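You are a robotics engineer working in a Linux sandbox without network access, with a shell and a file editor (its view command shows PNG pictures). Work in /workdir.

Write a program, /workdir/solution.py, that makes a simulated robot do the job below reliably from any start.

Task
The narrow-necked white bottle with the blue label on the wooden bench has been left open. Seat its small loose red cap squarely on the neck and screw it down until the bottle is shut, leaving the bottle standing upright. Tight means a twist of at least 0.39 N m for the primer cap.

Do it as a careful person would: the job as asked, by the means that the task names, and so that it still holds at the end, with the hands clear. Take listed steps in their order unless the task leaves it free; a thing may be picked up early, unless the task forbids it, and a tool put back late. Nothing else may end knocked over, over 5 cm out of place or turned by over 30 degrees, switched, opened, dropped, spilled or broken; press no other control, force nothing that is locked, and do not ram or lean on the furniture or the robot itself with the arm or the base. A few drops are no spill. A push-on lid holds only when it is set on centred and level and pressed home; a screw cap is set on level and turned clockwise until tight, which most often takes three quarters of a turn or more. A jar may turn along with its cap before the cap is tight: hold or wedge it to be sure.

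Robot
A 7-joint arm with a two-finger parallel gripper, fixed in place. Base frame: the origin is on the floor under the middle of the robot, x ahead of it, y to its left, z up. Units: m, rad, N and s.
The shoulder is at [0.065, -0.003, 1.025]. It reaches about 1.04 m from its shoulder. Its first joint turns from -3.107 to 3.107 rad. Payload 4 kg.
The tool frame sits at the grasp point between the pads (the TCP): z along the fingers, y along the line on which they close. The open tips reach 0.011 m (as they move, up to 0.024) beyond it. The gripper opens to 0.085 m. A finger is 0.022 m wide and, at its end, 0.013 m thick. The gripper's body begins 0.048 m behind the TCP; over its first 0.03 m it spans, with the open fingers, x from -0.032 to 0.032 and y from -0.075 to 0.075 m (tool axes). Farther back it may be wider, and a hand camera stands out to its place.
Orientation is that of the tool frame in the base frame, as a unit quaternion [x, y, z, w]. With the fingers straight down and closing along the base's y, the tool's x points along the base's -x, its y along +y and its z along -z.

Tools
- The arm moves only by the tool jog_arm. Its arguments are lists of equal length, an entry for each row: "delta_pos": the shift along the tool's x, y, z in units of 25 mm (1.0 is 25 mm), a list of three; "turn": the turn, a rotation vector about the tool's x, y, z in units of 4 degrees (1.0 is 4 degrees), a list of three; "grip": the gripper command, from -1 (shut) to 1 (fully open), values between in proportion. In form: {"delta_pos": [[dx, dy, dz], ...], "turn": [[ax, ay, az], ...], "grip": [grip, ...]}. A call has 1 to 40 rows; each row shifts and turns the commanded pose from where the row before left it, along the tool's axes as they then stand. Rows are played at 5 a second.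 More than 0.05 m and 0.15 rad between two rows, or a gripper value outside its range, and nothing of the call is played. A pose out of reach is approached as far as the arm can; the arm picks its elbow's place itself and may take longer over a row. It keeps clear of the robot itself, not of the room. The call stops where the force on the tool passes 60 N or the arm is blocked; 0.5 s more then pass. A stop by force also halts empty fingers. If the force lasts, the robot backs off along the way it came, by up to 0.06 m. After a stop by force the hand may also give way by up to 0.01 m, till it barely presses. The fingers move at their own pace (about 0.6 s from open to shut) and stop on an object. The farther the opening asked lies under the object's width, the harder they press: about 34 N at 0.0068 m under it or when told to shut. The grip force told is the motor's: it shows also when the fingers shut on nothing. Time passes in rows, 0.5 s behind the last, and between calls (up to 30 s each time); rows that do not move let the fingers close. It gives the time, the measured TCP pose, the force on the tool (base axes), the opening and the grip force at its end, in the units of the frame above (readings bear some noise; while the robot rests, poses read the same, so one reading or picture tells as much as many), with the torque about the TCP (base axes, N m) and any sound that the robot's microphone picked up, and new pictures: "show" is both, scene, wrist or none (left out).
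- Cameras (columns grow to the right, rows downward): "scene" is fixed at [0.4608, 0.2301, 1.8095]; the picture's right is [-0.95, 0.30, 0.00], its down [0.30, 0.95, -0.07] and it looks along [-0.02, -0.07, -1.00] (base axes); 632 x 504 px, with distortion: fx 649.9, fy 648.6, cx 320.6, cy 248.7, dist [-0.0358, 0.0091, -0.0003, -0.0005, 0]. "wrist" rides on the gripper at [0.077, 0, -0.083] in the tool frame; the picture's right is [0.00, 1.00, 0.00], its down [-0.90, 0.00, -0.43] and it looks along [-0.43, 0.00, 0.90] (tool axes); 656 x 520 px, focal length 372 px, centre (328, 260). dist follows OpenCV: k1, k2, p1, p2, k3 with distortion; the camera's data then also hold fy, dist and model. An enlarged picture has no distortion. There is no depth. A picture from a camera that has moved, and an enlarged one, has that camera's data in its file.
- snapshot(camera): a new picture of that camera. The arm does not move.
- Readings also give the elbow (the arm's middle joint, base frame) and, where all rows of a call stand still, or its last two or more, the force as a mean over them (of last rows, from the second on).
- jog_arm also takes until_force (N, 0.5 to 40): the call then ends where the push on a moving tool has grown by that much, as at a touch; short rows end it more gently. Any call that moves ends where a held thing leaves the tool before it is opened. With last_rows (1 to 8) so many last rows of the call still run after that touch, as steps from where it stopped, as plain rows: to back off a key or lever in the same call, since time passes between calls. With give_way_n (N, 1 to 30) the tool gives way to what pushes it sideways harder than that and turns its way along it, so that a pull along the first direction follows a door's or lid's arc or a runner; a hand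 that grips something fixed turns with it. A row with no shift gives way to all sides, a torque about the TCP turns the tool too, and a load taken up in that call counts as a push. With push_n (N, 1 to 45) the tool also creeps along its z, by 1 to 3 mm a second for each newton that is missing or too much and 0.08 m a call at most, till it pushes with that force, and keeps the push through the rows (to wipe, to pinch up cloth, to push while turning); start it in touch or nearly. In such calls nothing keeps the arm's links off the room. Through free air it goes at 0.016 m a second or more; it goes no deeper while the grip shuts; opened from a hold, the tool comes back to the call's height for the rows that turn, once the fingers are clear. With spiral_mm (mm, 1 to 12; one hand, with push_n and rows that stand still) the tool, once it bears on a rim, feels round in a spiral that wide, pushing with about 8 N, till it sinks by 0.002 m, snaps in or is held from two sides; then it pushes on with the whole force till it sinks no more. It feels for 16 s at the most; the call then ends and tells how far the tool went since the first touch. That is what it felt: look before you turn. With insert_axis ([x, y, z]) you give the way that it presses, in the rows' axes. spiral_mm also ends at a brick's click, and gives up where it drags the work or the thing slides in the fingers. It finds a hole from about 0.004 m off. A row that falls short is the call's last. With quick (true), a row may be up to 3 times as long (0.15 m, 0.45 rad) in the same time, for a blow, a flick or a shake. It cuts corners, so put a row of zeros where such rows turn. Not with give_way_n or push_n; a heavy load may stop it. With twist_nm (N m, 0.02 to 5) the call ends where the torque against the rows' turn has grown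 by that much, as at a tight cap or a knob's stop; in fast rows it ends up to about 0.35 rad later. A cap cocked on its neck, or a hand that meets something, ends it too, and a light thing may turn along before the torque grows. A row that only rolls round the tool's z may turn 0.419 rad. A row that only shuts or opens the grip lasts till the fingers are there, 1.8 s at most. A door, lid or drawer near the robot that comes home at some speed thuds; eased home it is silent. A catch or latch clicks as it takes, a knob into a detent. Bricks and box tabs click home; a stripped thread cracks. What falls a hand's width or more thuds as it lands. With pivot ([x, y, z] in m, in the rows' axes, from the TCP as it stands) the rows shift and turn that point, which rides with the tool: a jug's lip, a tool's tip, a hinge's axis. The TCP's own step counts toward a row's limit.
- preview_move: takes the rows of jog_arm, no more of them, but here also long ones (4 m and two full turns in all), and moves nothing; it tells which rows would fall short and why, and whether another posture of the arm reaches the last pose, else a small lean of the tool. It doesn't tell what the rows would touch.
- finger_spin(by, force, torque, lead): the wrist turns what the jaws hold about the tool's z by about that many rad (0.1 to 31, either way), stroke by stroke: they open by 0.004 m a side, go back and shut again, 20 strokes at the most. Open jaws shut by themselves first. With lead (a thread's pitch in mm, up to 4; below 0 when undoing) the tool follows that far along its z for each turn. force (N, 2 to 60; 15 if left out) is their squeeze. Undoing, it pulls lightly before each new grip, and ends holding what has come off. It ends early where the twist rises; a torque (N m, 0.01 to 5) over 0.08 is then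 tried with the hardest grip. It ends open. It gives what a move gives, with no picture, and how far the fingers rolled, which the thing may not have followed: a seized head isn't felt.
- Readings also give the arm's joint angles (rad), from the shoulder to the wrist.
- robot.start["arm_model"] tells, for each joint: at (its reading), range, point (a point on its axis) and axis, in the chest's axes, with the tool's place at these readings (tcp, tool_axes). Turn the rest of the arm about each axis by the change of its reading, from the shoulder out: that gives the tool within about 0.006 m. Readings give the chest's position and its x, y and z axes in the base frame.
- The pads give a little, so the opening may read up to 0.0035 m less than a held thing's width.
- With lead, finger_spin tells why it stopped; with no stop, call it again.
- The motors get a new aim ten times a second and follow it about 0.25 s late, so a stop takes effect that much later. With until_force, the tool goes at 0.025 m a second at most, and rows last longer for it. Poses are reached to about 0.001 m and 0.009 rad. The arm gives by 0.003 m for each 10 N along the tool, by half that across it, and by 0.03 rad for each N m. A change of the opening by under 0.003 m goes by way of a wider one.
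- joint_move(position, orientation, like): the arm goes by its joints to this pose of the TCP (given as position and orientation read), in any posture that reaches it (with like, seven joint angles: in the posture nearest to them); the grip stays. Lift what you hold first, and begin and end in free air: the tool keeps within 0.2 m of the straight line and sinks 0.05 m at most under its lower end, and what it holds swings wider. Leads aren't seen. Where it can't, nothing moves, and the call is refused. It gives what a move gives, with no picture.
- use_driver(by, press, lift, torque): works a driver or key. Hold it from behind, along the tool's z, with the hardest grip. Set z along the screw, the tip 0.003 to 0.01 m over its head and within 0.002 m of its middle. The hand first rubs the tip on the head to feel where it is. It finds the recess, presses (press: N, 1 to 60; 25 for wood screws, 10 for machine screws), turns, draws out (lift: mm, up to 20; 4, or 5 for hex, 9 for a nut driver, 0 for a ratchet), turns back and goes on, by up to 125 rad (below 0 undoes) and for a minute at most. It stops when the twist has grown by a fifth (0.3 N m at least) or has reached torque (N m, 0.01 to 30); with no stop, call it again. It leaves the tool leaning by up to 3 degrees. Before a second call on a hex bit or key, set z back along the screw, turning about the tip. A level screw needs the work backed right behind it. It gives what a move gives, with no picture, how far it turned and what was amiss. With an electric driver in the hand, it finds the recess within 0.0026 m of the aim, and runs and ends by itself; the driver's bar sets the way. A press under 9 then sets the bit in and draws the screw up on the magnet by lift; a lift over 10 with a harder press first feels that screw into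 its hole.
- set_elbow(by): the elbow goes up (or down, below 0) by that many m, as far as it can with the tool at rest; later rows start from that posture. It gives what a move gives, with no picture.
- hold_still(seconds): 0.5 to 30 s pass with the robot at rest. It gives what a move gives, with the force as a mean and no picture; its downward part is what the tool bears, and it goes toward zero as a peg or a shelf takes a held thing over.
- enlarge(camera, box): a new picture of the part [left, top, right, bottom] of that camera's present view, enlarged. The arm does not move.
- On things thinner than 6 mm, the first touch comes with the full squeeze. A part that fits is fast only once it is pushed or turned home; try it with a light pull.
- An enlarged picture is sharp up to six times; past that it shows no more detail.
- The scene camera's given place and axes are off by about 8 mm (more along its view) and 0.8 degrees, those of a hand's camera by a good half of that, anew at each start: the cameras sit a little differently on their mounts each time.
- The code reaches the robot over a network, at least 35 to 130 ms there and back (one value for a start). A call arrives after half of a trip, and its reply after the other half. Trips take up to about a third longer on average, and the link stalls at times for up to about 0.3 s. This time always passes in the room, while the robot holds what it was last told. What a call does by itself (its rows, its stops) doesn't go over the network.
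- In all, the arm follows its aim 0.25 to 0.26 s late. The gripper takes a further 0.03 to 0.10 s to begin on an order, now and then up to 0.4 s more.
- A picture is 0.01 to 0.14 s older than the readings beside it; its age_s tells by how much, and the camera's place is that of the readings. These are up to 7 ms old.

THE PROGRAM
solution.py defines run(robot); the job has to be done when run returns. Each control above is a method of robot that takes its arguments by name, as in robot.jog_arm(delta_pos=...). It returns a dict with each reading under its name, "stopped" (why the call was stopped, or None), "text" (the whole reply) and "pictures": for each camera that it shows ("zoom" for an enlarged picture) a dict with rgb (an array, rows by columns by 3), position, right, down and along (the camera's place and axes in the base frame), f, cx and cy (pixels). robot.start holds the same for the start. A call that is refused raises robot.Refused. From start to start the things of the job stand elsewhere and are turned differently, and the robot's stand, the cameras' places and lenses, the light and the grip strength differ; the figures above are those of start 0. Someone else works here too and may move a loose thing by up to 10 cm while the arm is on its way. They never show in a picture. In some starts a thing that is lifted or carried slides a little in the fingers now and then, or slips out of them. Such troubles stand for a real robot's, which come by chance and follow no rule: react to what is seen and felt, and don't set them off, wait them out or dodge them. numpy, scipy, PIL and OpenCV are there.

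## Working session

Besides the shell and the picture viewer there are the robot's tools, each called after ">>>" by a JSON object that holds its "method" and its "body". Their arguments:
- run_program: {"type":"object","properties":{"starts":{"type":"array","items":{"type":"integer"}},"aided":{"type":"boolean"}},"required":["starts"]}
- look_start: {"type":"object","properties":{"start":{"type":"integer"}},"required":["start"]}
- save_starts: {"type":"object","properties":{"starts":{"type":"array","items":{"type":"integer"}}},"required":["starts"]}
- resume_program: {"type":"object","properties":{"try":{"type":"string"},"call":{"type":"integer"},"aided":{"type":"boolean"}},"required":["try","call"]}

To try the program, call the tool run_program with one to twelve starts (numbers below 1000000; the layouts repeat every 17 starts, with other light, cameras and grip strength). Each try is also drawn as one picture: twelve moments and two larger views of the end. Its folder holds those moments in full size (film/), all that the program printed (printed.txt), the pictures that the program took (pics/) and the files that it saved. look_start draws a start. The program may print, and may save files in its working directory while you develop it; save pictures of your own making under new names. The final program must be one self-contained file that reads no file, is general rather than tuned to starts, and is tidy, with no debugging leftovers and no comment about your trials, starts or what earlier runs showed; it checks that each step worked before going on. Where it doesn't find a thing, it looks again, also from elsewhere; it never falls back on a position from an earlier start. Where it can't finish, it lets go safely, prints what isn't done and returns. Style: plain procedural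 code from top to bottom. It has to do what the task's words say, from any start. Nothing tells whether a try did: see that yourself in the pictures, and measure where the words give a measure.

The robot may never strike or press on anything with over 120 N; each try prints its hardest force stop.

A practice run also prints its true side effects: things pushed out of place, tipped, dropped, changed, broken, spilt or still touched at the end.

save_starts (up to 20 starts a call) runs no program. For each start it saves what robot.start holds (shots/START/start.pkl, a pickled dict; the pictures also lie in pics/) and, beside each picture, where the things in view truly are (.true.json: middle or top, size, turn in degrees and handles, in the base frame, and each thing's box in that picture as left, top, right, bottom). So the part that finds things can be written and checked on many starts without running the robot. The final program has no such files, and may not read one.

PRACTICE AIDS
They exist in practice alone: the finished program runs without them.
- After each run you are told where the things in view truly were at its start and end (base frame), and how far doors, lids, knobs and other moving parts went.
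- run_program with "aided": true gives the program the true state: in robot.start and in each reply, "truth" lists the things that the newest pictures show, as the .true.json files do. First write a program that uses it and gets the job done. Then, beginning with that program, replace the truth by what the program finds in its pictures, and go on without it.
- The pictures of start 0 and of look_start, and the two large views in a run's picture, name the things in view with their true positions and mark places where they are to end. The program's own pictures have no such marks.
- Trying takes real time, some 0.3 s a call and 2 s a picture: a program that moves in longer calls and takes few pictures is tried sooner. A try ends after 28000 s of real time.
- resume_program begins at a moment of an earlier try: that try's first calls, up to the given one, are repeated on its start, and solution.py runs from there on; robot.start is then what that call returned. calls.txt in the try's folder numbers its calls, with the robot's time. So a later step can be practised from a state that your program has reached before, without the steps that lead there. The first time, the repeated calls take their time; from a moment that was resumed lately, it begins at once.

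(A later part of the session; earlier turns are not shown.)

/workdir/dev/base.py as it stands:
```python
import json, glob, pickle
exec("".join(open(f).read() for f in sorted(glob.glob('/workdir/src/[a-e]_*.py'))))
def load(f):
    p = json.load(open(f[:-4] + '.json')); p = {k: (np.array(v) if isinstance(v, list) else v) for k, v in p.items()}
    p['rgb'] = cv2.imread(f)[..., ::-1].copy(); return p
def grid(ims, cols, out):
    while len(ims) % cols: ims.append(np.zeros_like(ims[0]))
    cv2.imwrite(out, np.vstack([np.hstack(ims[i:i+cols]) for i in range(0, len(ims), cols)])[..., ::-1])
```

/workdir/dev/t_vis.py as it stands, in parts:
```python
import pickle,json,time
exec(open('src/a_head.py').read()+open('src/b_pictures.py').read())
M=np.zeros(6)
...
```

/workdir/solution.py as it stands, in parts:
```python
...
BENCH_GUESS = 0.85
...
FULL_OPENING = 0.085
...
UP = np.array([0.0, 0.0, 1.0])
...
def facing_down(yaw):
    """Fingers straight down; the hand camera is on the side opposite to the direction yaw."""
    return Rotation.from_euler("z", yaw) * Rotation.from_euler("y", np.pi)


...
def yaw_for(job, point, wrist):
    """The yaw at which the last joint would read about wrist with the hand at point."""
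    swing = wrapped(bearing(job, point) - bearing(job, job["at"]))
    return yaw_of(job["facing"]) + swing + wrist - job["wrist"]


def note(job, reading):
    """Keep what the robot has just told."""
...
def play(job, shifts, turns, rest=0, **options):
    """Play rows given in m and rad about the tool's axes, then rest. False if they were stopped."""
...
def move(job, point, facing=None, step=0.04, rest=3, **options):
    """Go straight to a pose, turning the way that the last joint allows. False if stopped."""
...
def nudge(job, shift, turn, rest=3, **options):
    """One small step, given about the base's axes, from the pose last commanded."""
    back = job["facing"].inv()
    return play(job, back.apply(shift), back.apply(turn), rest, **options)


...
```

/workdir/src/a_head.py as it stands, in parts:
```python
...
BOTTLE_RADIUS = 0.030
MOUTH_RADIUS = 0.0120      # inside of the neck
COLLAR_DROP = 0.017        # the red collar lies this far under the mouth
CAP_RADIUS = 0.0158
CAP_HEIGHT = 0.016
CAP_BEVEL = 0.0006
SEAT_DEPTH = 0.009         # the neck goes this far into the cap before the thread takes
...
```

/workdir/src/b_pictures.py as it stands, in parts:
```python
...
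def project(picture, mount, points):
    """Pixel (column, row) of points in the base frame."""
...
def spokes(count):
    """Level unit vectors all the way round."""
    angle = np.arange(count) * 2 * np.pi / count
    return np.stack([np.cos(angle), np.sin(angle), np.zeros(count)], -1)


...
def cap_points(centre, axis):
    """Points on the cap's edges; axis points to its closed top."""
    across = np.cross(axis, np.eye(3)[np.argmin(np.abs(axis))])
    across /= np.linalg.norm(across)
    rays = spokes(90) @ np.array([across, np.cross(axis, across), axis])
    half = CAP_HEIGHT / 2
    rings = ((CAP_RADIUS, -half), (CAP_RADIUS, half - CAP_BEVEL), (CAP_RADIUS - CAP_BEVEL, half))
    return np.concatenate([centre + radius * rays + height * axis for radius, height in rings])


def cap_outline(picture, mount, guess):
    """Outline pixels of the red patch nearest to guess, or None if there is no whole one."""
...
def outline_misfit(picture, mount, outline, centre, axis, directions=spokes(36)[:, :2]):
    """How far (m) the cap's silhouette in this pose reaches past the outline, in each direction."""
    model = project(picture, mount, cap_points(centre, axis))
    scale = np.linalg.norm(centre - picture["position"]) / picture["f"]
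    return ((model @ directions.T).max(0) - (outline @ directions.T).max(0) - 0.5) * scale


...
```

View /workdir/dev/a.png

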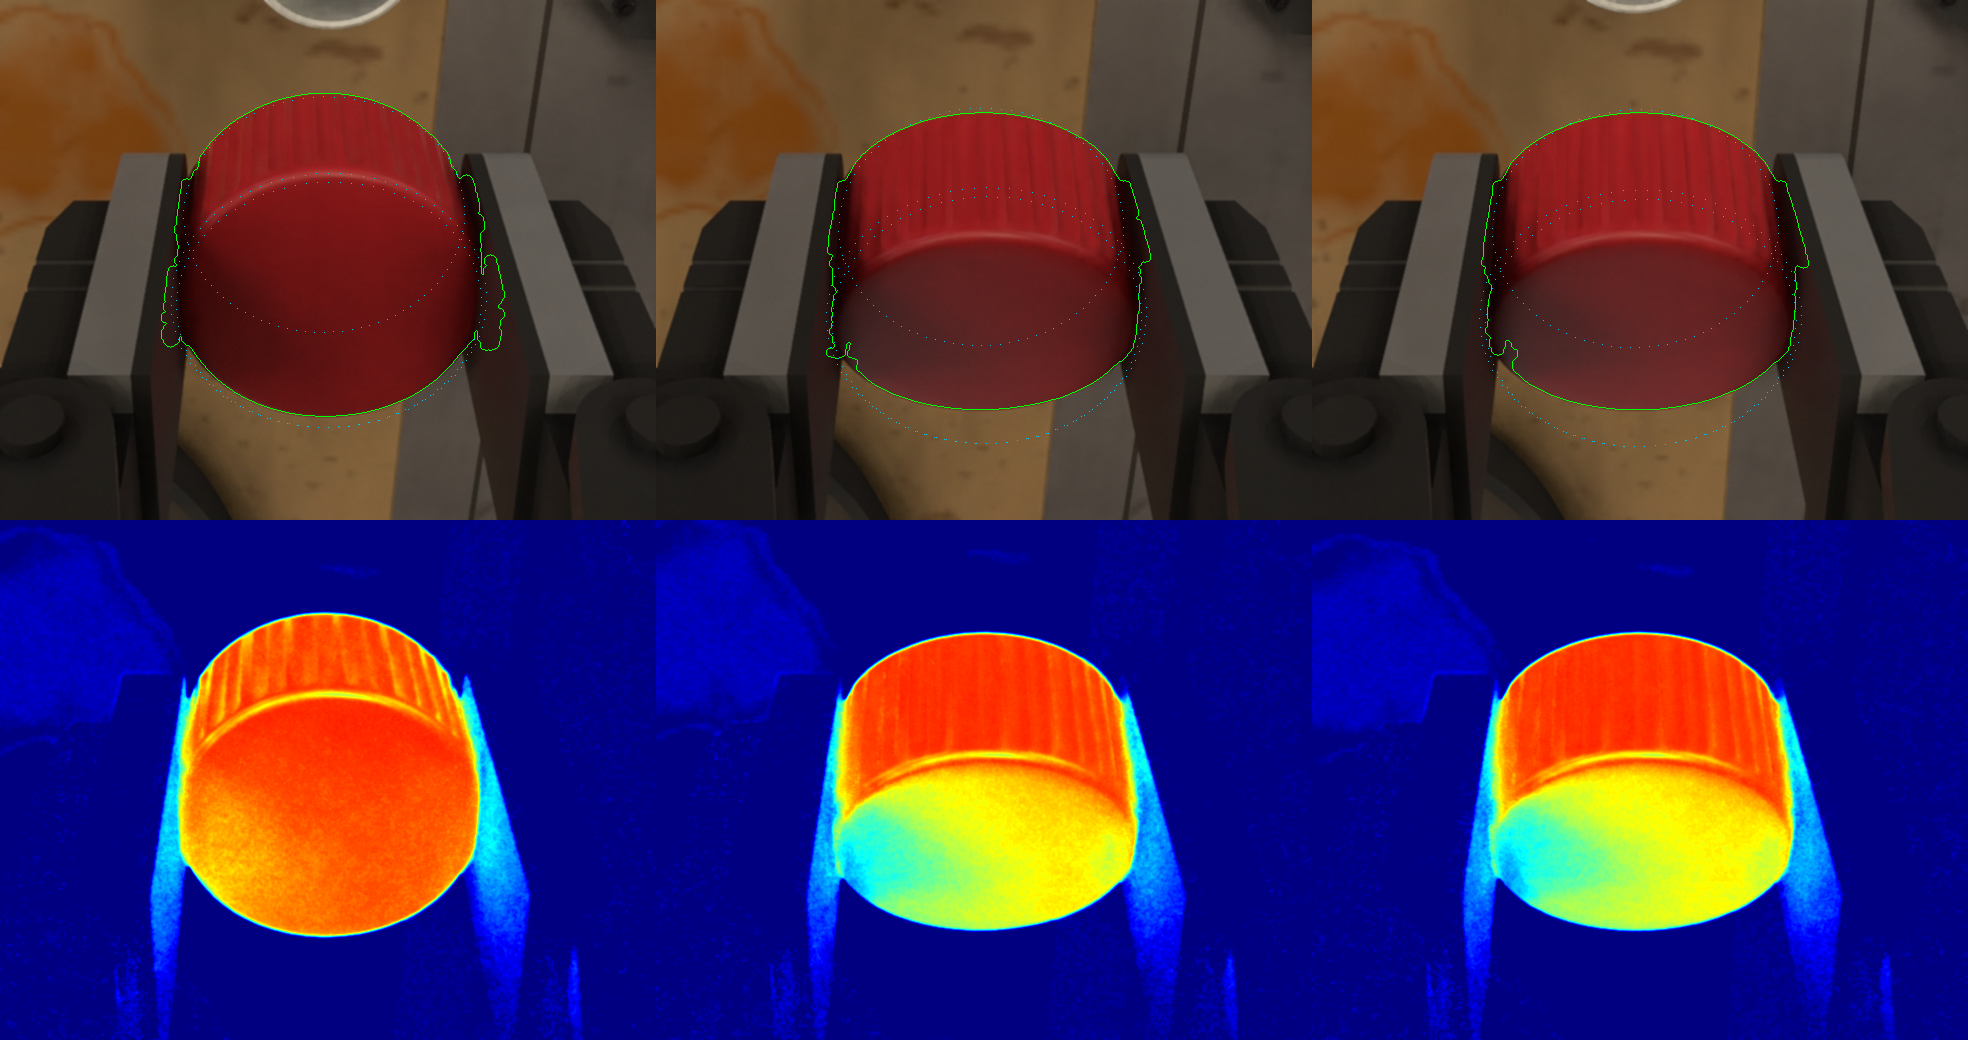

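```bash
cd /workdir && cat > dev/x_trim.py <<'EOF'

def run(robot):
    job = {"robot": robot, "mount": np.zeros(6), "bench": BENCH_GUESS, "opening": FULL_OPENING}
    note(job, robot.start)
    job["shoulder"] = np.add(robot.start["chest position"], robot.start["arm_model"]["point"][1])[:2]
    print(job["reading"]["joint angles"], job["reading"]["elbow"])
    note(job, robot.set_elbow(by=0.2))
    print(job["reading"]["text"])
    rng = np.random.default_rng(0)
    def shift(d, rest=2): nudge(job, d, np.zeros(3), rest=rest)
    for mode in ("plain", "gain.6", "descend", "descend.6", "descend0", "rerun"):
        print(mode)
        for k in range(6):
            P = np.array([0.5, 0.15, 1.1]) + rng.uniform(-0.05, 0.05, 3)
            facing = facing_down(yaw_for(job, P, rng.uniform(1, 2.4)))
            move(job, P + 0.03 * UP + [0.02, 0, 0], facing)
            move(job, P + 0.012 * UP, facing, step=0.02)
            errs = []
            for i in range(8):
                e = P - job["at"]; e[2] = 0
                errs.append(np.round(e[:2] * 1000, 1).tolist())
                if mode == "plain": shift(e)
                if mode == "gain.6": shift(0.6 * e)
                if mode == "descend": shift(e - 0.0013 * UP)
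                if mode == "descend.6": shift(0.6 * e - 0.0013 * UP)
                if mode == "descend0": shift(- 0.0013 * UP)
                if mode == "rerun":
                    b = job["facing"].inv()
                    play(job, [b.apply(0.005 * UP + [0.003, 0.003, 0]), [0, 0, 0], b.apply(e - 0.005 * UP - [0.003, 0.003, 0])], np.zeros((3, 3)), rest=2)
            print("  ", errs, np.degrees(job["facing"].apply(UP)[:2]).round(1))
    print(job["reading"]["joint angles"], job["reading"]["elbow"])
EOF
cat src/[a-e]_*.py dev/x_trim.py > solution.py
```

```text
(no output)
```

>>> {"method": "run_program", "body": {"starts": [4], "aided": true}}

```text
start 4: the program ran to its end; ended at 497 s after 361 calls; force stops 0; side effects: none; picture: runs/011_start4/film.png
truly, at the start (base frame, m): primer bottle middle [0.513, 0.176, 0.934], turned -101.0 degrees; primer cap middle [0.622, 0.17, 0.858], turned -45.0 degrees; wiping rag middle [0.789, 0.107, 0.851]
truly, at the end (base frame, m): primer bottle middle [0.513, 0.176, 0.934], turned -101.0 degrees; primer cap middle [0.622, 0.17, 0.858], turned -45.0 degrees; rubber stamp middle [0.728, 0.347, 0.889], turned -45.0 degrees; cement pot middle [0.657, 0.417, 0.875], turned -45.0 degrees; wiping rag middle [0.789, 0.107, 0.851]
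.6]] [-0.1 -0.2]
   [[-1.8, -0.7], [0.4, 1.4], [-0.7, -0.1], [0.2, 0.2], [0.3, -0.1], [0.3, -0.0], [0.1, -0.1], [-0.3, 1.0]] [0.1 0.1]
   [[-1.5, -1.3], [0.4, 0.0], [0.4, 0.1], [0.7, -0.1], [-0.7, 0.4], [-0.7, 0.5], [0.3, -0.7], [0.4, -0.7]] [-0.1 -0.1]
descend.6
   [[-0.7, 0.6], [0.2, 0.9], [0.8, -0.1], [0.7, 0.1], [0.5, -0.1], [0.6, -0.0], [-1.0, -0.7], [-0.2, 0.7]] [0.2 0. ]
   [[-0.1, -2.7], [0.5, -1.4], [-0.9, -0.8], [-0.4, -0.5], [0.6, 0.0], [0.1, 0.7], [-0.6, -0.7], [-0.3, -0.8]] [-0.3  0. ]
   [[-1.7, 0.7], [-0.2, 0.0], [-0.4, 0.1], [-0.4, 0.0], [0.6, 0.5], [0.7, 0.4], [0.7, 0.4], [-0.1, 0.1]] [-0.  -0.4]
   [[-0.0, 0.5], [-1.3, -0.1], [-0.4, 0.5], [-0.4, 0.2], [0.5, 0.8], [-0.2, 0.5], [1.2, -0.2], [0.7, 0.7]] [0.1 0.1]
   [[-0.1, 0.4], [-1.1, -0.2], [0.4, 0.2], [-0.1, 0.3], [-0.1, 0.3], [-0.9, -0.1], [0.3, -0.9], [0.3, -0.7]] [0.  0.1]
   [[1.4, 0.2], [0.5, -0.0], [-0.8, -0.3], [-0.7, -0.2], [0.5, 0.1], [0.4, -0.2], [-0.4, -0.1], [0.1, -1.2]] [0.  0.1]
descend0
   [[-0.8, -0.5], [-0.7, -1.6], [-0.6, -1.4], [-0.8, -1.8], [-1.5, -2.0], [-1.3, -2.1], [-1.5, -2.0], [-0.7, -1.7]] [ 0.3 -0.3]
   [[0.3, 0.7], [0.4, 0.7], [0.2, 0.7], [-0.2, 1.6], [-0.2, 1.4], [0.2, 0.3], [0.2, 0.5], [-0.2, 1.4]] [0.1 0.2]
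   [[-0.8, -0.0], [-0.8, -0.2], [-0.5, -1.2], [-0.1, -0.9], [-0.5, -0.0], [-0.1, 0.1], [-0.2, -0.1], [-0.3, -0.0]] [ 0.2 -0.2]
   [[-1.4, 1.9], [-0.9, 0.9], [-1.0, 0.5], [-1.2, 0.7], [-1.3, 0.5], [-1.4, 1.6], [-1.4, 1.4], [-0.0, 1.0]] [0.1 0.1]
   [[0.4, 3.2], [0.3, 3.1], [0.2, 3.2], [0.2, 3.2], [0.2, 3.1], [0.2, 3.0], [0.7, 2.1], [0.6, 2.1]] [ 0.1 -0.3]
   [[-0.4, 1.3], [0.7, 1.5], [-0.9, 1.3], [-0.9, 1.3], [-0.9, 1.2], [-0.9, 1.1], [-1.0, 1.2], [-0.8, 1.3]] [-0.2  0.1]
rerun
   [[0.7, 0.7], [-1.2, -0.8], [-0.4, -1.2], [1.1, -0.7], [0.1, 0.7], [-0.5, 0.6], [-0.4, -0.7], [0.8, -0.1]] [-0.  -0.3]
   [[-1.8, -1.5], [0.2, 1.3], [-0.1, -0.2], [-0.4, -0.4], [-0.4, 0.2], [0.8, 0.4], [1.3, 0.6], [-1.4, -0.4]] [0.1 0.3]
   [[-0.1, 0.2], [0.3, 0.5], [1.0, 0.3], [-0.1, -0.5], [0.5, 0.1], [-0.0, -0.6], [-1.1, 0.3], [-0.5, -0.7]] [-0.1 -0.2]
   [[0.3, 1.4], [0.6, 0.1], [1.3, 0.2], [0.7, 0.2], [-0.5, 0.1], [-0.0, 0.2], [-0.7, -0.3], [-0.7, -0.4]] [0.  0.4]
   [[-1.2, -0.0], [0.0, 1.4], [1.2, -0.6], [-0.9, -1.0], [0.3, 0.7], [0.0, 0.5], [-1.0, -0.1], [0.8, 0.1]] [ 0.3 -0.4]
   [[-2.0, -0.6], [0.1, -0.1], [-0.3, -0.0], [0.9, -0.7], [1.6, 1.0], [-1.5, 0.7], [-0.1, -0.3], [0.4, 0.1]] [-0.2  0.3]
[0.312, 0.394, -0.042, 1.038, 0.012, 1.709, 1.218] [0.2153, 0.0425, 1.4144]
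```

```bash
cd /workdir && cat $(ls -d runs/* | tail -1)/printed.txt
```

```text
[-0.653, 0.431, -1.206, 1.316, 0.401, 1.655, 2.656] [0.1878, -0.1108, 1.4078]
time: 2.6
position: [0.4637, 0.0408, 1.1294]
orientation: [0.0, 1.0, 0.0, 0.001]
ft_force: [0.5, 0.0, -0.3]
wrist_torque: [0.0, 0.0, 0.01]
width: 0.0853
grasp_force: 0.1
joint angles: [-0.103, 0.232, -0.269, 1.335, 0.061, 1.581, 2.985]
elbow: [0.1558, -0.0154, 1.4365]
out of reach, approached as far as the arm can: row 1
chest position: [-0.0, -0.0, 1.0247]
chest axes: [[1.0, 0.0, 0.0], [0.0, 1.0, 0.0], [0.0, 0.0, 1.0]]
plain
   [[0.8, 0.3], [-0.5, -0.1], [0.7, 0.5], [-0.5, -0.1], [0.1, -1.0], [0.6, -0.0], [0.6, -0.0], [0.3, 1.2]] [-0.1 -0.1]
   [[0.4, 1.4], [-0.7, 1.1], [0.0, -0.5], [0.1, -0.3], [-0.5, 0.8], [-0.2, -0.2], [-0.6, 0.4], [1.0, -0.1]] [0.1 0.2]
   [[0.3, -0.8], [-1.1, -0.1], [-0.0, 0.4], [-0.0, 0.3], [1.2, -0.2], [0.3, -0.8], [0.8, 0.7], [0.4, -0.4]] [-0.2 -0.2]
   [[2.1, 0.9], [-0.2, 1.0], [-1.0, 0.4], [0.4, -0.1], [-0.2, 0.9], [-0.1, 0.9], [0.4, -0.1], [-0.6, -0.5]] [ 0.4 -0.1]
   [[0.5, 0.3], [0.5, 0.3], [-0.6, -0.1], [-1.1, -1.3], [0.6, 0.3], [0.5, 0.3], [-0.2, 0.2], [-0.6, -0.2]] [-0.   0.2]
   [[2.1, 0.2], [0.7, -0.4], [0.7, -0.4], [0.4, 0.5], [0.7, -0.3], [0.7, -0.3], [-0.1, -1.0], [0.3, -0.4]] [-0.4 -0.1]
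gain.6
   [[-0.8, -1.7], [0.5, -0.2], [0.5, -0.2], [0.5, -0.2], [0.5, -0.2], [-0.9, 0.5], [0.4, -0.0], [-0.6, -0.4]] [0.  0.2]
   [[-0.1, 1.5], [-0.7, 0.3], [-0.5, -0.6], [0.4, -0.3], [0.2, 0.7], [0.2, 0.6], [-0.4, -1.1], [-0.0, -0.6]] [-0.2 -0. ]
   [[-0.9, -2.2], [0.1, -0.8], [0.7, 0.5], [0.7, 0.5], [0.7, 0.5], [-0.4, 0.1], [-0.4, 0.1], [-0.3, 0.3]] [0.2 0. ]
   [[0.2, -1.2], [1.1, -0.6], [-0.3, -0.1], [-0.3, 0.1], [-0.4, 0.2], [0.8, -0.3], [-0.5, 0.3], [-0.5, 0.3]] [-0.1  0.1]
   [[-1.6, 0.3], [-1.0, -0.6], [0.4, -0.2], [-0.6, -0.5], [0.3, 0.1], [0.3, -0.0], [0.8, -1.0], [-0.2, -0.0]] [0.4 0.1]
   [[0.3, -0.3], [-0.4, 0.6], [0.2, -0.2], [0.2, -0.2], [0.2, -0.2], [0.6, 0.0], [0.1, -0.2], [-0.2, 0.7]] [ 0.  -0.3]
descend
   [[-0.5, -0.5], [0.0, 0.9], [0.0, 0.7], [-0.5, -0.4], [0.5, -0.3], [0.3, -0.3], [0.3, -0.2], [-0.1, 0.6]] [-0.   0.3]
   [[0.4, 1.5], [-0.4, 0.3], [0.1, -0.8], [0.2, -0.7], [-0.2, 0.3], [0.7, 0.6], [-0.1, 0.1], [-0.3, 0.2]] [ 0.2 -0. ]
   [[-1.0, 1.2], [0.0, -0.9], [0.0, -0.8], [-0.2, 0.4], [-0.5, 0.1], [0.3, 0.4], [-0.2, 0.3], [-0.8, 0.0]] [0. 0.]
   [[1.7, -0.0], [0.5, 0.5], [-0.3, 0.5], [-0.6, 0.1], [0.2, 0.6], [-0.2, -0.8], [0.2, 0.6], [0.2, 0.6]] [-0.1 -0.2]
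   [[-1.8, -0.7], [0.4, 1.4], [-0.7, -0.1], [0.2, 0.2], [0.3, -0.1], [0.3, -0.0], [0.1, -0.1], [-0.3, 1.0]] [0.1 0.1]
   [[-1.5, -1.3], [0.4, 0.0], [0.4, 0.1], [0.7, -0.1], [-0.7, 0.4], [-0.7, 0.5], [0.3, -0.7], [0.4, -0.7]] [-0.1 -0.1]
descend.6
   [[-0.7, 0.6], [0.2, 0.9], [0.8, -0.1], [0.7, 0.1], [0.5, -0.1], [0.6, -0.0], [-1.0, -0.7], [-0.2, 0.7]] [0.2 0. ]
   [[-0.1, -2.7], [0.5, -1.4], [-0.9, -0.8], [-0.4, -0.5], [0.6, 0.0], [0.1, 0.7], [-0.6, -0.7], [-0.3, -0.8]] [-0.3  0. ]
   [[-1.7, 0.7], [-0.2, 0.0], [-0.4, 0.1], [-0.4, 0.0], [0.6, 0.5], [0.7, 0.4], [0.7, 0.4], [-0.1, 0.1]] [-0.  -0.4]
   [[-0.0, 0.5], [-1.3, -0.1], [-0.4, 0.5], [-0.4, 0.2], [0.5, 0.8], [-0.2, 0.5], [1.2, -0.2], [0.7, 0.7]] [0.1 0.1]
   [[-0.1, 0.4], [-1.1, -0.2], [0.4, 0.2], [-0.1, 0.3], [-0.1, 0.3], [-0.9, -0.1], [0.3, -0.9], [0.3, -0.7]] [0.  0.1]
   [[1.4, 0.2], [0.5, -0.0], [-0.8, -0.3], [-0.7, -0.2], [0.5, 0.1], [0.4, -0.2], [-0.4, -0.1], [0.1, -1.2]] [0.  0.1]
descend0
   [[-0.8, -0.5], [-0.7, -1.6], [-0.6, -1.4], [-0.8, -1.8], [-1.5, -2.0], [-1.3, -2.1], [-1.5, -2.0], [-0.7, -1.7]] [ 0.3 -0.3]
   [[0.3, 0.7], [0.4, 0.7], [0.2, 0.7], [-0.2, 1.6], [-0.2, 1.4], [0.2, 0.3], [0.2, 0.5], [-0.2, 1.4]] [0.1 0.2]
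   [[-0.8, -0.0], [-0.8, -0.2], [-0.5, -1.2], [-0.1, -0.9], [-0.5, -0.0], [-0.1, 0.1], [-0.2, -0.1], [-0.3, -0.0]] [ 0.2 -0.2]
   [[-1.4, 1.9], [-0.9, 0.9], [-1.0, 0.5], [-1.2, 0.7], [-1.3, 0.5], [-1.4, 1.6], [-1.4, 1.4], [-0.0, 1.0]] [0.1 0.1]
   [[0.4, 3.2], [0.3, 3.1], [0.2, 3.2], [0.2, 3.2], [0.2, 3.1], [0.2, 3.0], [0.7, 2.1], [0.6, 2.1]] [ 0.1 -0.3]
   [[-0.4, 1.3], [0.7, 1.5], [-0.9, 1.3], [-0.9, 1.3], [-0.9, 1.2], [-0.9, 1.1], [-1.0, 1.2], [-0.8, 1.3]] [-0.2  0.1]
rerun
   [[0.7, 0.7], [-1.2, -0.8], [-0.4, -1.2], [1.1, -0.7], [0.1, 0.7], [-0.5, 0.6], [-0.4, -0.7], [0.8, -0.1]] [-0.  -0.3]
   [[-1.8, -1.5], [0.2, 1.3], [-0.1, -0.2], [-0.4, -0.4], [-0.4, 0.2], [0.8, 0.4], [1.3, 0.6], [-1.4, -0.4]] [0.1 0.3]
   [[-0.1, 0.2], [0.3, 0.5], [1.0, 0.3], [-0.1, -0.5], [0.5, 0.1], [-0.0, -0.6], [-1.1, 0.3], [-0.5, -0.7]] [-0.1 -0.2]
   [[0.3, 1.4], [0.6, 0.1], [1.3, 0.2], [0.7, 0.2], [-0.5, 0.1], [-0.0, 0.2], [-0.7, -0.3], [-0.7, -0.4]] [0.  0.4]
   [[-1.2, -0.0], [0.0, 1.4], [1.2, -0.6], [-0.9, -1.0], [0.3, 0.7], [0.0, 0.5], [-1.0, -0.1], [0.8, 0.1]] [ 0.3 -0.4]
   [[-2.0, -0.6], [0.1, -0.1], [-0.3, -0.0], [0.9, -0.7], [1.6, 1.0], [-1.5, 0.7], [-0.1, -0.3], [0.4, 0.1]] [-0.2  0.3]
[0.312, 0.394, -0.042, 1.038, 0.012, 1.709, 1.218] [0.2153, 0.0425, 1.4144]
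```

```bash
cd /workdir && python3 -c "
import pickle,json,numpy as np
for i in range(17):
    s=pickle.load(open(f'shots/{i}/start.pkl','rb'))
    T={t['name']:t for c in ('scene','wrist') for t in json.load(open(f'shots/{i}/pics/000_{c}.true.json'))['things']}
    m=s['arm_model']; P=np.array(m['point']); sh=P[1]+s['chest position']
    sh0=P[0]+s['chest position']
    out=[]
    for n in ('primer bottle','primer cap'):
        if n in T:
            c=np.array(T[n]['centre']); r=np.linalg.norm(c[:2]-sh0[:2]); out.append((c[:2].tolist(),round(r,3),round(0.7155+np.sqrt(0.735**2-r*r),3)))
    print(i,sh0.round(3),sh.round(3),np.linalg.norm(P[3]-P[1]).round(4),np.linalg.norm(P[5]-P[3]).round(4),np.linalg.norm(P[5]-m['tcp']).round(4),out)
"
```

```text
0 [0.06  0.    0.896] [ 0.065 -0.003  1.024] 0.4207 0.3144 0.3095 [([0.512, 0.235], np.float64(0.509), np.float64(1.245))]
1 [0.06  0.    0.896] [0.065 0.002 1.025] 0.4208 0.3144 0.3095 [([0.46, 0.321], np.float64(0.513), np.float64(1.242)), ([0.587, 0.205], np.float64(0.565), np.float64(1.185))]
2 [ 0.06  -0.     0.896] [ 0.065 -0.     1.025] 0.4208 0.3144 0.3095 [([0.389, 0.397], np.float64(0.516), np.float64(1.239))]
3 [0.06  0.    0.896] [0.065 0.003 1.025] 0.4208 0.3144 0.3095 [([0.479, 0.202], np.float64(0.465), np.float64(1.285)), ([0.622, 0.17], np.float64(0.587), np.float64(1.158))]
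4 [0.06  0.    0.896] [ 0.057 -0.004  1.025] 0.4208 0.3145 0.3095 [([0.513, 0.176], np.float64(0.486), np.float64(1.267)), ([0.622, 0.17], np.float64(0.587), np.float64(1.158))]
5 [0.06  0.    0.896] [0.064 0.003 1.025] 0.4208 0.3145 0.3095 [([0.275, 0.335], np.float64(0.398), np.float64(1.333)), ([0.516, 0.205], np.float64(0.5), np.float64(1.254))]
6 [0.06  0.    0.896] [0.065 0.003 1.025] 0.4208 0.3144 0.3095 [([0.515, 0.299], np.float64(0.544), np.float64(1.209)), ([0.658, 0.205], np.float64(0.632), np.float64(1.091))]
7 [ 0.06  -0.     0.896] [ 0.065 -0.002  1.025] 0.4208 0.3145 0.3095 [([0.375, 0.297], np.float64(0.433), np.float64(1.309))]
8 [0.06  0.    0.896] [ 0.059 -0.005  1.025] 0.4208 0.3144 0.3095 [([0.55, 0.238], np.float64(0.545), np.float64(1.209)), ([0.587, 0.135], np.float64(0.544), np.float64(1.21))]
9 [ 0.06  -0.     0.896] [ 0.062 -0.005  1.025] 0.4208 0.3144 0.3095 [([0.522, 0.338], np.float64(0.572), np.float64(1.176)), ([0.622, 0.17], np.float64(0.587), np.float64(1.158))]
10 [0.06  0.    0.896] [ 0.06  -0.005  1.025] 0.4208 0.3144 0.3095 [([0.465, 0.219], np.float64(0.46), np.float64(1.288)), ([0.551, 0.17], np.float64(0.52), np.float64(1.235))]
11 [ 0.06  -0.     0.897] [ 0.065 -0.003  1.025] 0.4208 0.3144 0.3095 [([0.408, 0.26], np.float64(0.434), np.float64(1.308))]
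12 [0.06  0.    0.897] [0.065 0.003 1.025] 0.4208 0.3145 0.3095 [([0.335, 0.369], np.float64(0.46), np.float64(1.289)), ([0.516, 0.205], np.float64(0.5), np.float64(1.254))]
13 [0.06  0.    0.896] [ 0.065 -0.002  1.025] 0.4208 0.3144 0.3095 [([0.459, 0.228], np.float64(0.46), np.float64(1.289))]
14 [0.06  0.    0.896] [ 0.065 -0.002  1.025] 0.4207 0.3145 0.3095 [([0.346, 0.301], np.float64(0.415), np.float64(1.322))]
15 [0.06  0.    0.896] [ 0.065 -0.002  1.025] 0.4207 0.3145 0.3095 [([0.47, 0.305], np.float64(0.511), np.float64(1.244))]
16 [ 0.06  -0.     0.896] [ 0.06  -0.006  1.025] 0.4207 0.3145 0.3095 [([0.597, 0.372], np.float64(0.653), np.float64(1.052)), ([0.587, 0.276], np.float64(0.595), np.float64(1.147))]
```

```bash
cd /workdir && cat > dev/t3.py <<'EOF'
exec(open('dev/base.py').read())
M=np.r_[np.array([-4.2,3.7,1.7])/1000,np.radians([-0.1,0.24,-0.1])]
def pts(c,q):
    R,zb,zt,b,Rb=q
    rays=spokes(180)
    rings=[(Rb,zb)]+[(R-b+b*np.cos(a),zt-b+b*np.sin(a)) for a in np.linspace(0,np.pi/2,7)]
    return np.concatenate([c+r*rays+h*UP for r,h in rings])
D=spokes(36)[:,:2]
def mis(p,o,c,q,D):
    m=project(p,M,pts(c,q)); s=np.linalg.norm(c-p['position'])/p['f']
    return ((m@D.T).max(0)-(o@D.T).max(0)-0.5)*s*1000
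L=lambda n:load(f'runs/010_start4/pics/{n}_zoom.png')
g=np.array([0.6224,0.1698,0.8572])
p=L('030'); o=cap_outline(p,M,g)
ph=L('040'); gh=np.array([0.5036,0.1881,0.8572+1.087-0.8748]); oh=cap_outline(ph,M,gh); u=project(ph,M,gh)[0]; oh=oh[np.abs(oh[:,0]-u)<120]
Dh=D[np.abs(D[:,1])>0.75]
caps=[(L(n)) for n in ('429','431','456','458')]; gc=np.array([0.5165,0.174,1.0132]); oc=[cap_outline(x,M,gc) for x in caps]
def res(x):
    q=[x[0],-0.008,x[1],x[2],x[3]]
    r=[mis(p,o,np.r_[x[4:6],g[2]],q,D),mis(ph,oh,np.r_[x[6:8],gh[2]],q,Dh)]
    r+=[mis(a,b,np.r_[x[8+2*(i//2):10+2*(i//2)],x[12]],q,D[:19]) for i,(a,b) in enumerate(zip(caps,oc))]
    return r
f=least_squares(lambda x:np.concatenate(res(x)),np.r_[0.0158,0.008,0.001,0.0158,g[:2],gh[:2],gc[:2],gc[:2],gc[2]],x_scale=0.001)
print((f.x*1000).round(2))
for r in res(f.x): print(r.round(2))
EOF
python3 dev/t3.py
```

```text
[  15.95    7.97    2.16   15.97  622.14  170.05  503.45  188.28  516.34
  174.03  516.71  174.05 1012.54]
[ 0.02  0.01 -0.02 -0.02 -0.02 -0.01 -0.    0.    0.02  0.11 -0.02 -0.01
 -0.03 -0.04 -0.03 -0.02 -0.02 -0.04 -0.05 -0.08  0.04 -0.01  0.09  0.02
  0.01 -0.02 -0.03 -0.07 -0.02  0.03  0.    0.09  0.02 -0.02 -0.1  -0.12]
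[-0.04 -0.06  0.01  0.04  0.08  0.02 -0.01 -0.04  0.03 -0.01  0.   -0.02
 -0.03  0.05 -0.01  0.01  0.01  0.04]
[-0.02 -0.06 -0.04 -0.08 -0.07 -0.03 -0.01 -0.   -0.03  0.05 -0.05  0.01
  0.04 -0.    0.05  0.12  0.09  0.04  0.08]
[ 0.04  0.05  0.06  0.04  0.04  0.06  0.03  0.01  0.02 -0.03 -0.02 -0.01
 -0.04 -0.01 -0.05 -0.04 -0.03 -0.09 -0.15]
[ 0.14  0.13  0.14  0.08  0.08  0.06  0.03  0.03 -0.02  0.02 -0.06  0.01
 -0.02 -0.02  0.02  0.   -0.04 -0.1  -0.12]
[-0.09 -0.04 -0.05 -0.07 -0.11 -0.07 -0.11 -0.08 -0.05  0.04  0.01  0.02
  0.03  0.04  0.05  0.06  0.1   0.05  0.15]
```

```bash
cd /workdir && python3 - <<'EOF'
s=open('src/a_head.py').read()
s=s.replace("CAP_RADIUS = 0.0158","CAP_RADIUS = 0.016").replace("CAP_BEVEL = 0.0006","CAP_ROUNDING = 0.002       # of the top's edge").replace("MOUTH_RADIUS = 0.0120 ","MOUTH_RADIUS = 0.0117 ")
open('src/a_head.py','w').write(s)
s=open('src/b_pictures.py').read()
s=s.replace('''    half = CAP_HEIGHT / 2
    rings = ((CAP_RADIUS, -half), (CAP_RADIUS, half - CAP_BEVEL), (CAP_RADIUS - CAP_BEVEL, half))
''','''    rings = [(CAP_RADIUS, -CAP_HEIGHT / 2)]
    for angle in np.linspace(0, np.pi / 2, 5):
        rings.append((CAP_RADIUS - CAP_ROUNDING * (1 - np.cos(angle)),
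                      CAP_HEIGHT / 2 - CAP_ROUNDING * (1 - np.sin(angle))))
''')
open('src/b_pictures.py','w').write(s)
EOF
cat > dev/t4.py <<'EOF'
exec(open('dev/base.py').read())
M=np.r_[np.array([-4.2,3.7,1.7])/1000,np.radians([-0.1,0.24,-0.1])]
L=lambda n:load(f'runs/010_start4/pics/{n}_zoom.png')
D=spokes(72)[:,:2]; Dh=D[np.abs(D[:,1])>0.72]
for n,at,yaw in (('040',[0.5035, 0.1882, 1.087],137.2),('124',[0.499, 0.1903, 1.088],137.1),('231',[0.5013, 0.1869, 1.0869],136.5),('333',[0.504, 0.188, 1.0871],135.5)):
    p=L(n); F=facing_down(np.radians(yaw)); at=np.array(at)
    pose=lambda x:(at+F.apply(x[:3]),F.apply([-np.sin(x[3]),0,-np.cos(x[3])]))
    g=np.array([0,0,0.0176,0]); o=cap_outline(p,M,pose(g)[0]); u=project(p,M,pose(g)[0])[0]; o=o[np.abs(o[:,0]-u)<120]
    for sp in (0.002,0.02):
        spread=np.array([sp,sp,sp,sp*50])
        f=least_squares(lambda x:np.r_[outline_misfit(p,M,o,*pose(x),Dh)/0.0002,(x-g)/spread],g,x_scale=spread)
        cov=np.linalg.inv(f.jac.T@f.jac)
        print(n,(f.x[:3]*1000).round(2),np.degrees(f.x[3]).round(1),pose(f.x)[0].round(4),'rms',(np.sqrt(np.mean(f.fun[:-4]**2))*0.2).round(3),'sd',(np.sqrt(np.diag(cov))*[1e3,1e3,1e3,57]).round(2))
EOF
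python3 dev/t4.py
```

```text
040 [-0.27 -0.02 17.89] 0.8 [0.5033 0.1884 1.0691] rms 0.029 sd [0.21 0.08 0.39 1.67]
040 [-0.27 -0.02 17.9 ] 0.8 [0.5033 0.1884 1.0691] rms 0.029 sd [0.23 0.08 0.42 1.78]
124 [-0.41  0.18 16.95] 16.5 [0.4986 0.1905 1.0711] rms 0.044 sd [0.34 0.08 0.5  0.86]
124 [-0.23  0.17 16.67] 17.0 [0.4987 0.1903 1.0713] rms 0.04 sd [0.36 0.08 0.52 0.89]
231 [-0.53 -0.03 16.69] 16.3 [0.5009 0.1873 1.0702] rms 0.047 sd [0.34 0.08 0.49 0.86]
231 [-0.35 -0.04 16.42] 16.8 [0.5011 0.1872 1.0705] rms 0.043 sd [0.36 0.08 0.52 0.89]
333 [-0.8   0.15 16.62] 16.2 [0.5033 0.1885 1.0705] rms 0.046 sd [0.35 0.08 0.51 0.89]
333 [-0.62  0.14 16.37] 16.7 [0.5035 0.1883 1.0707] rms 0.042 sd [0.36 0.08 0.52 0.9 ]
```

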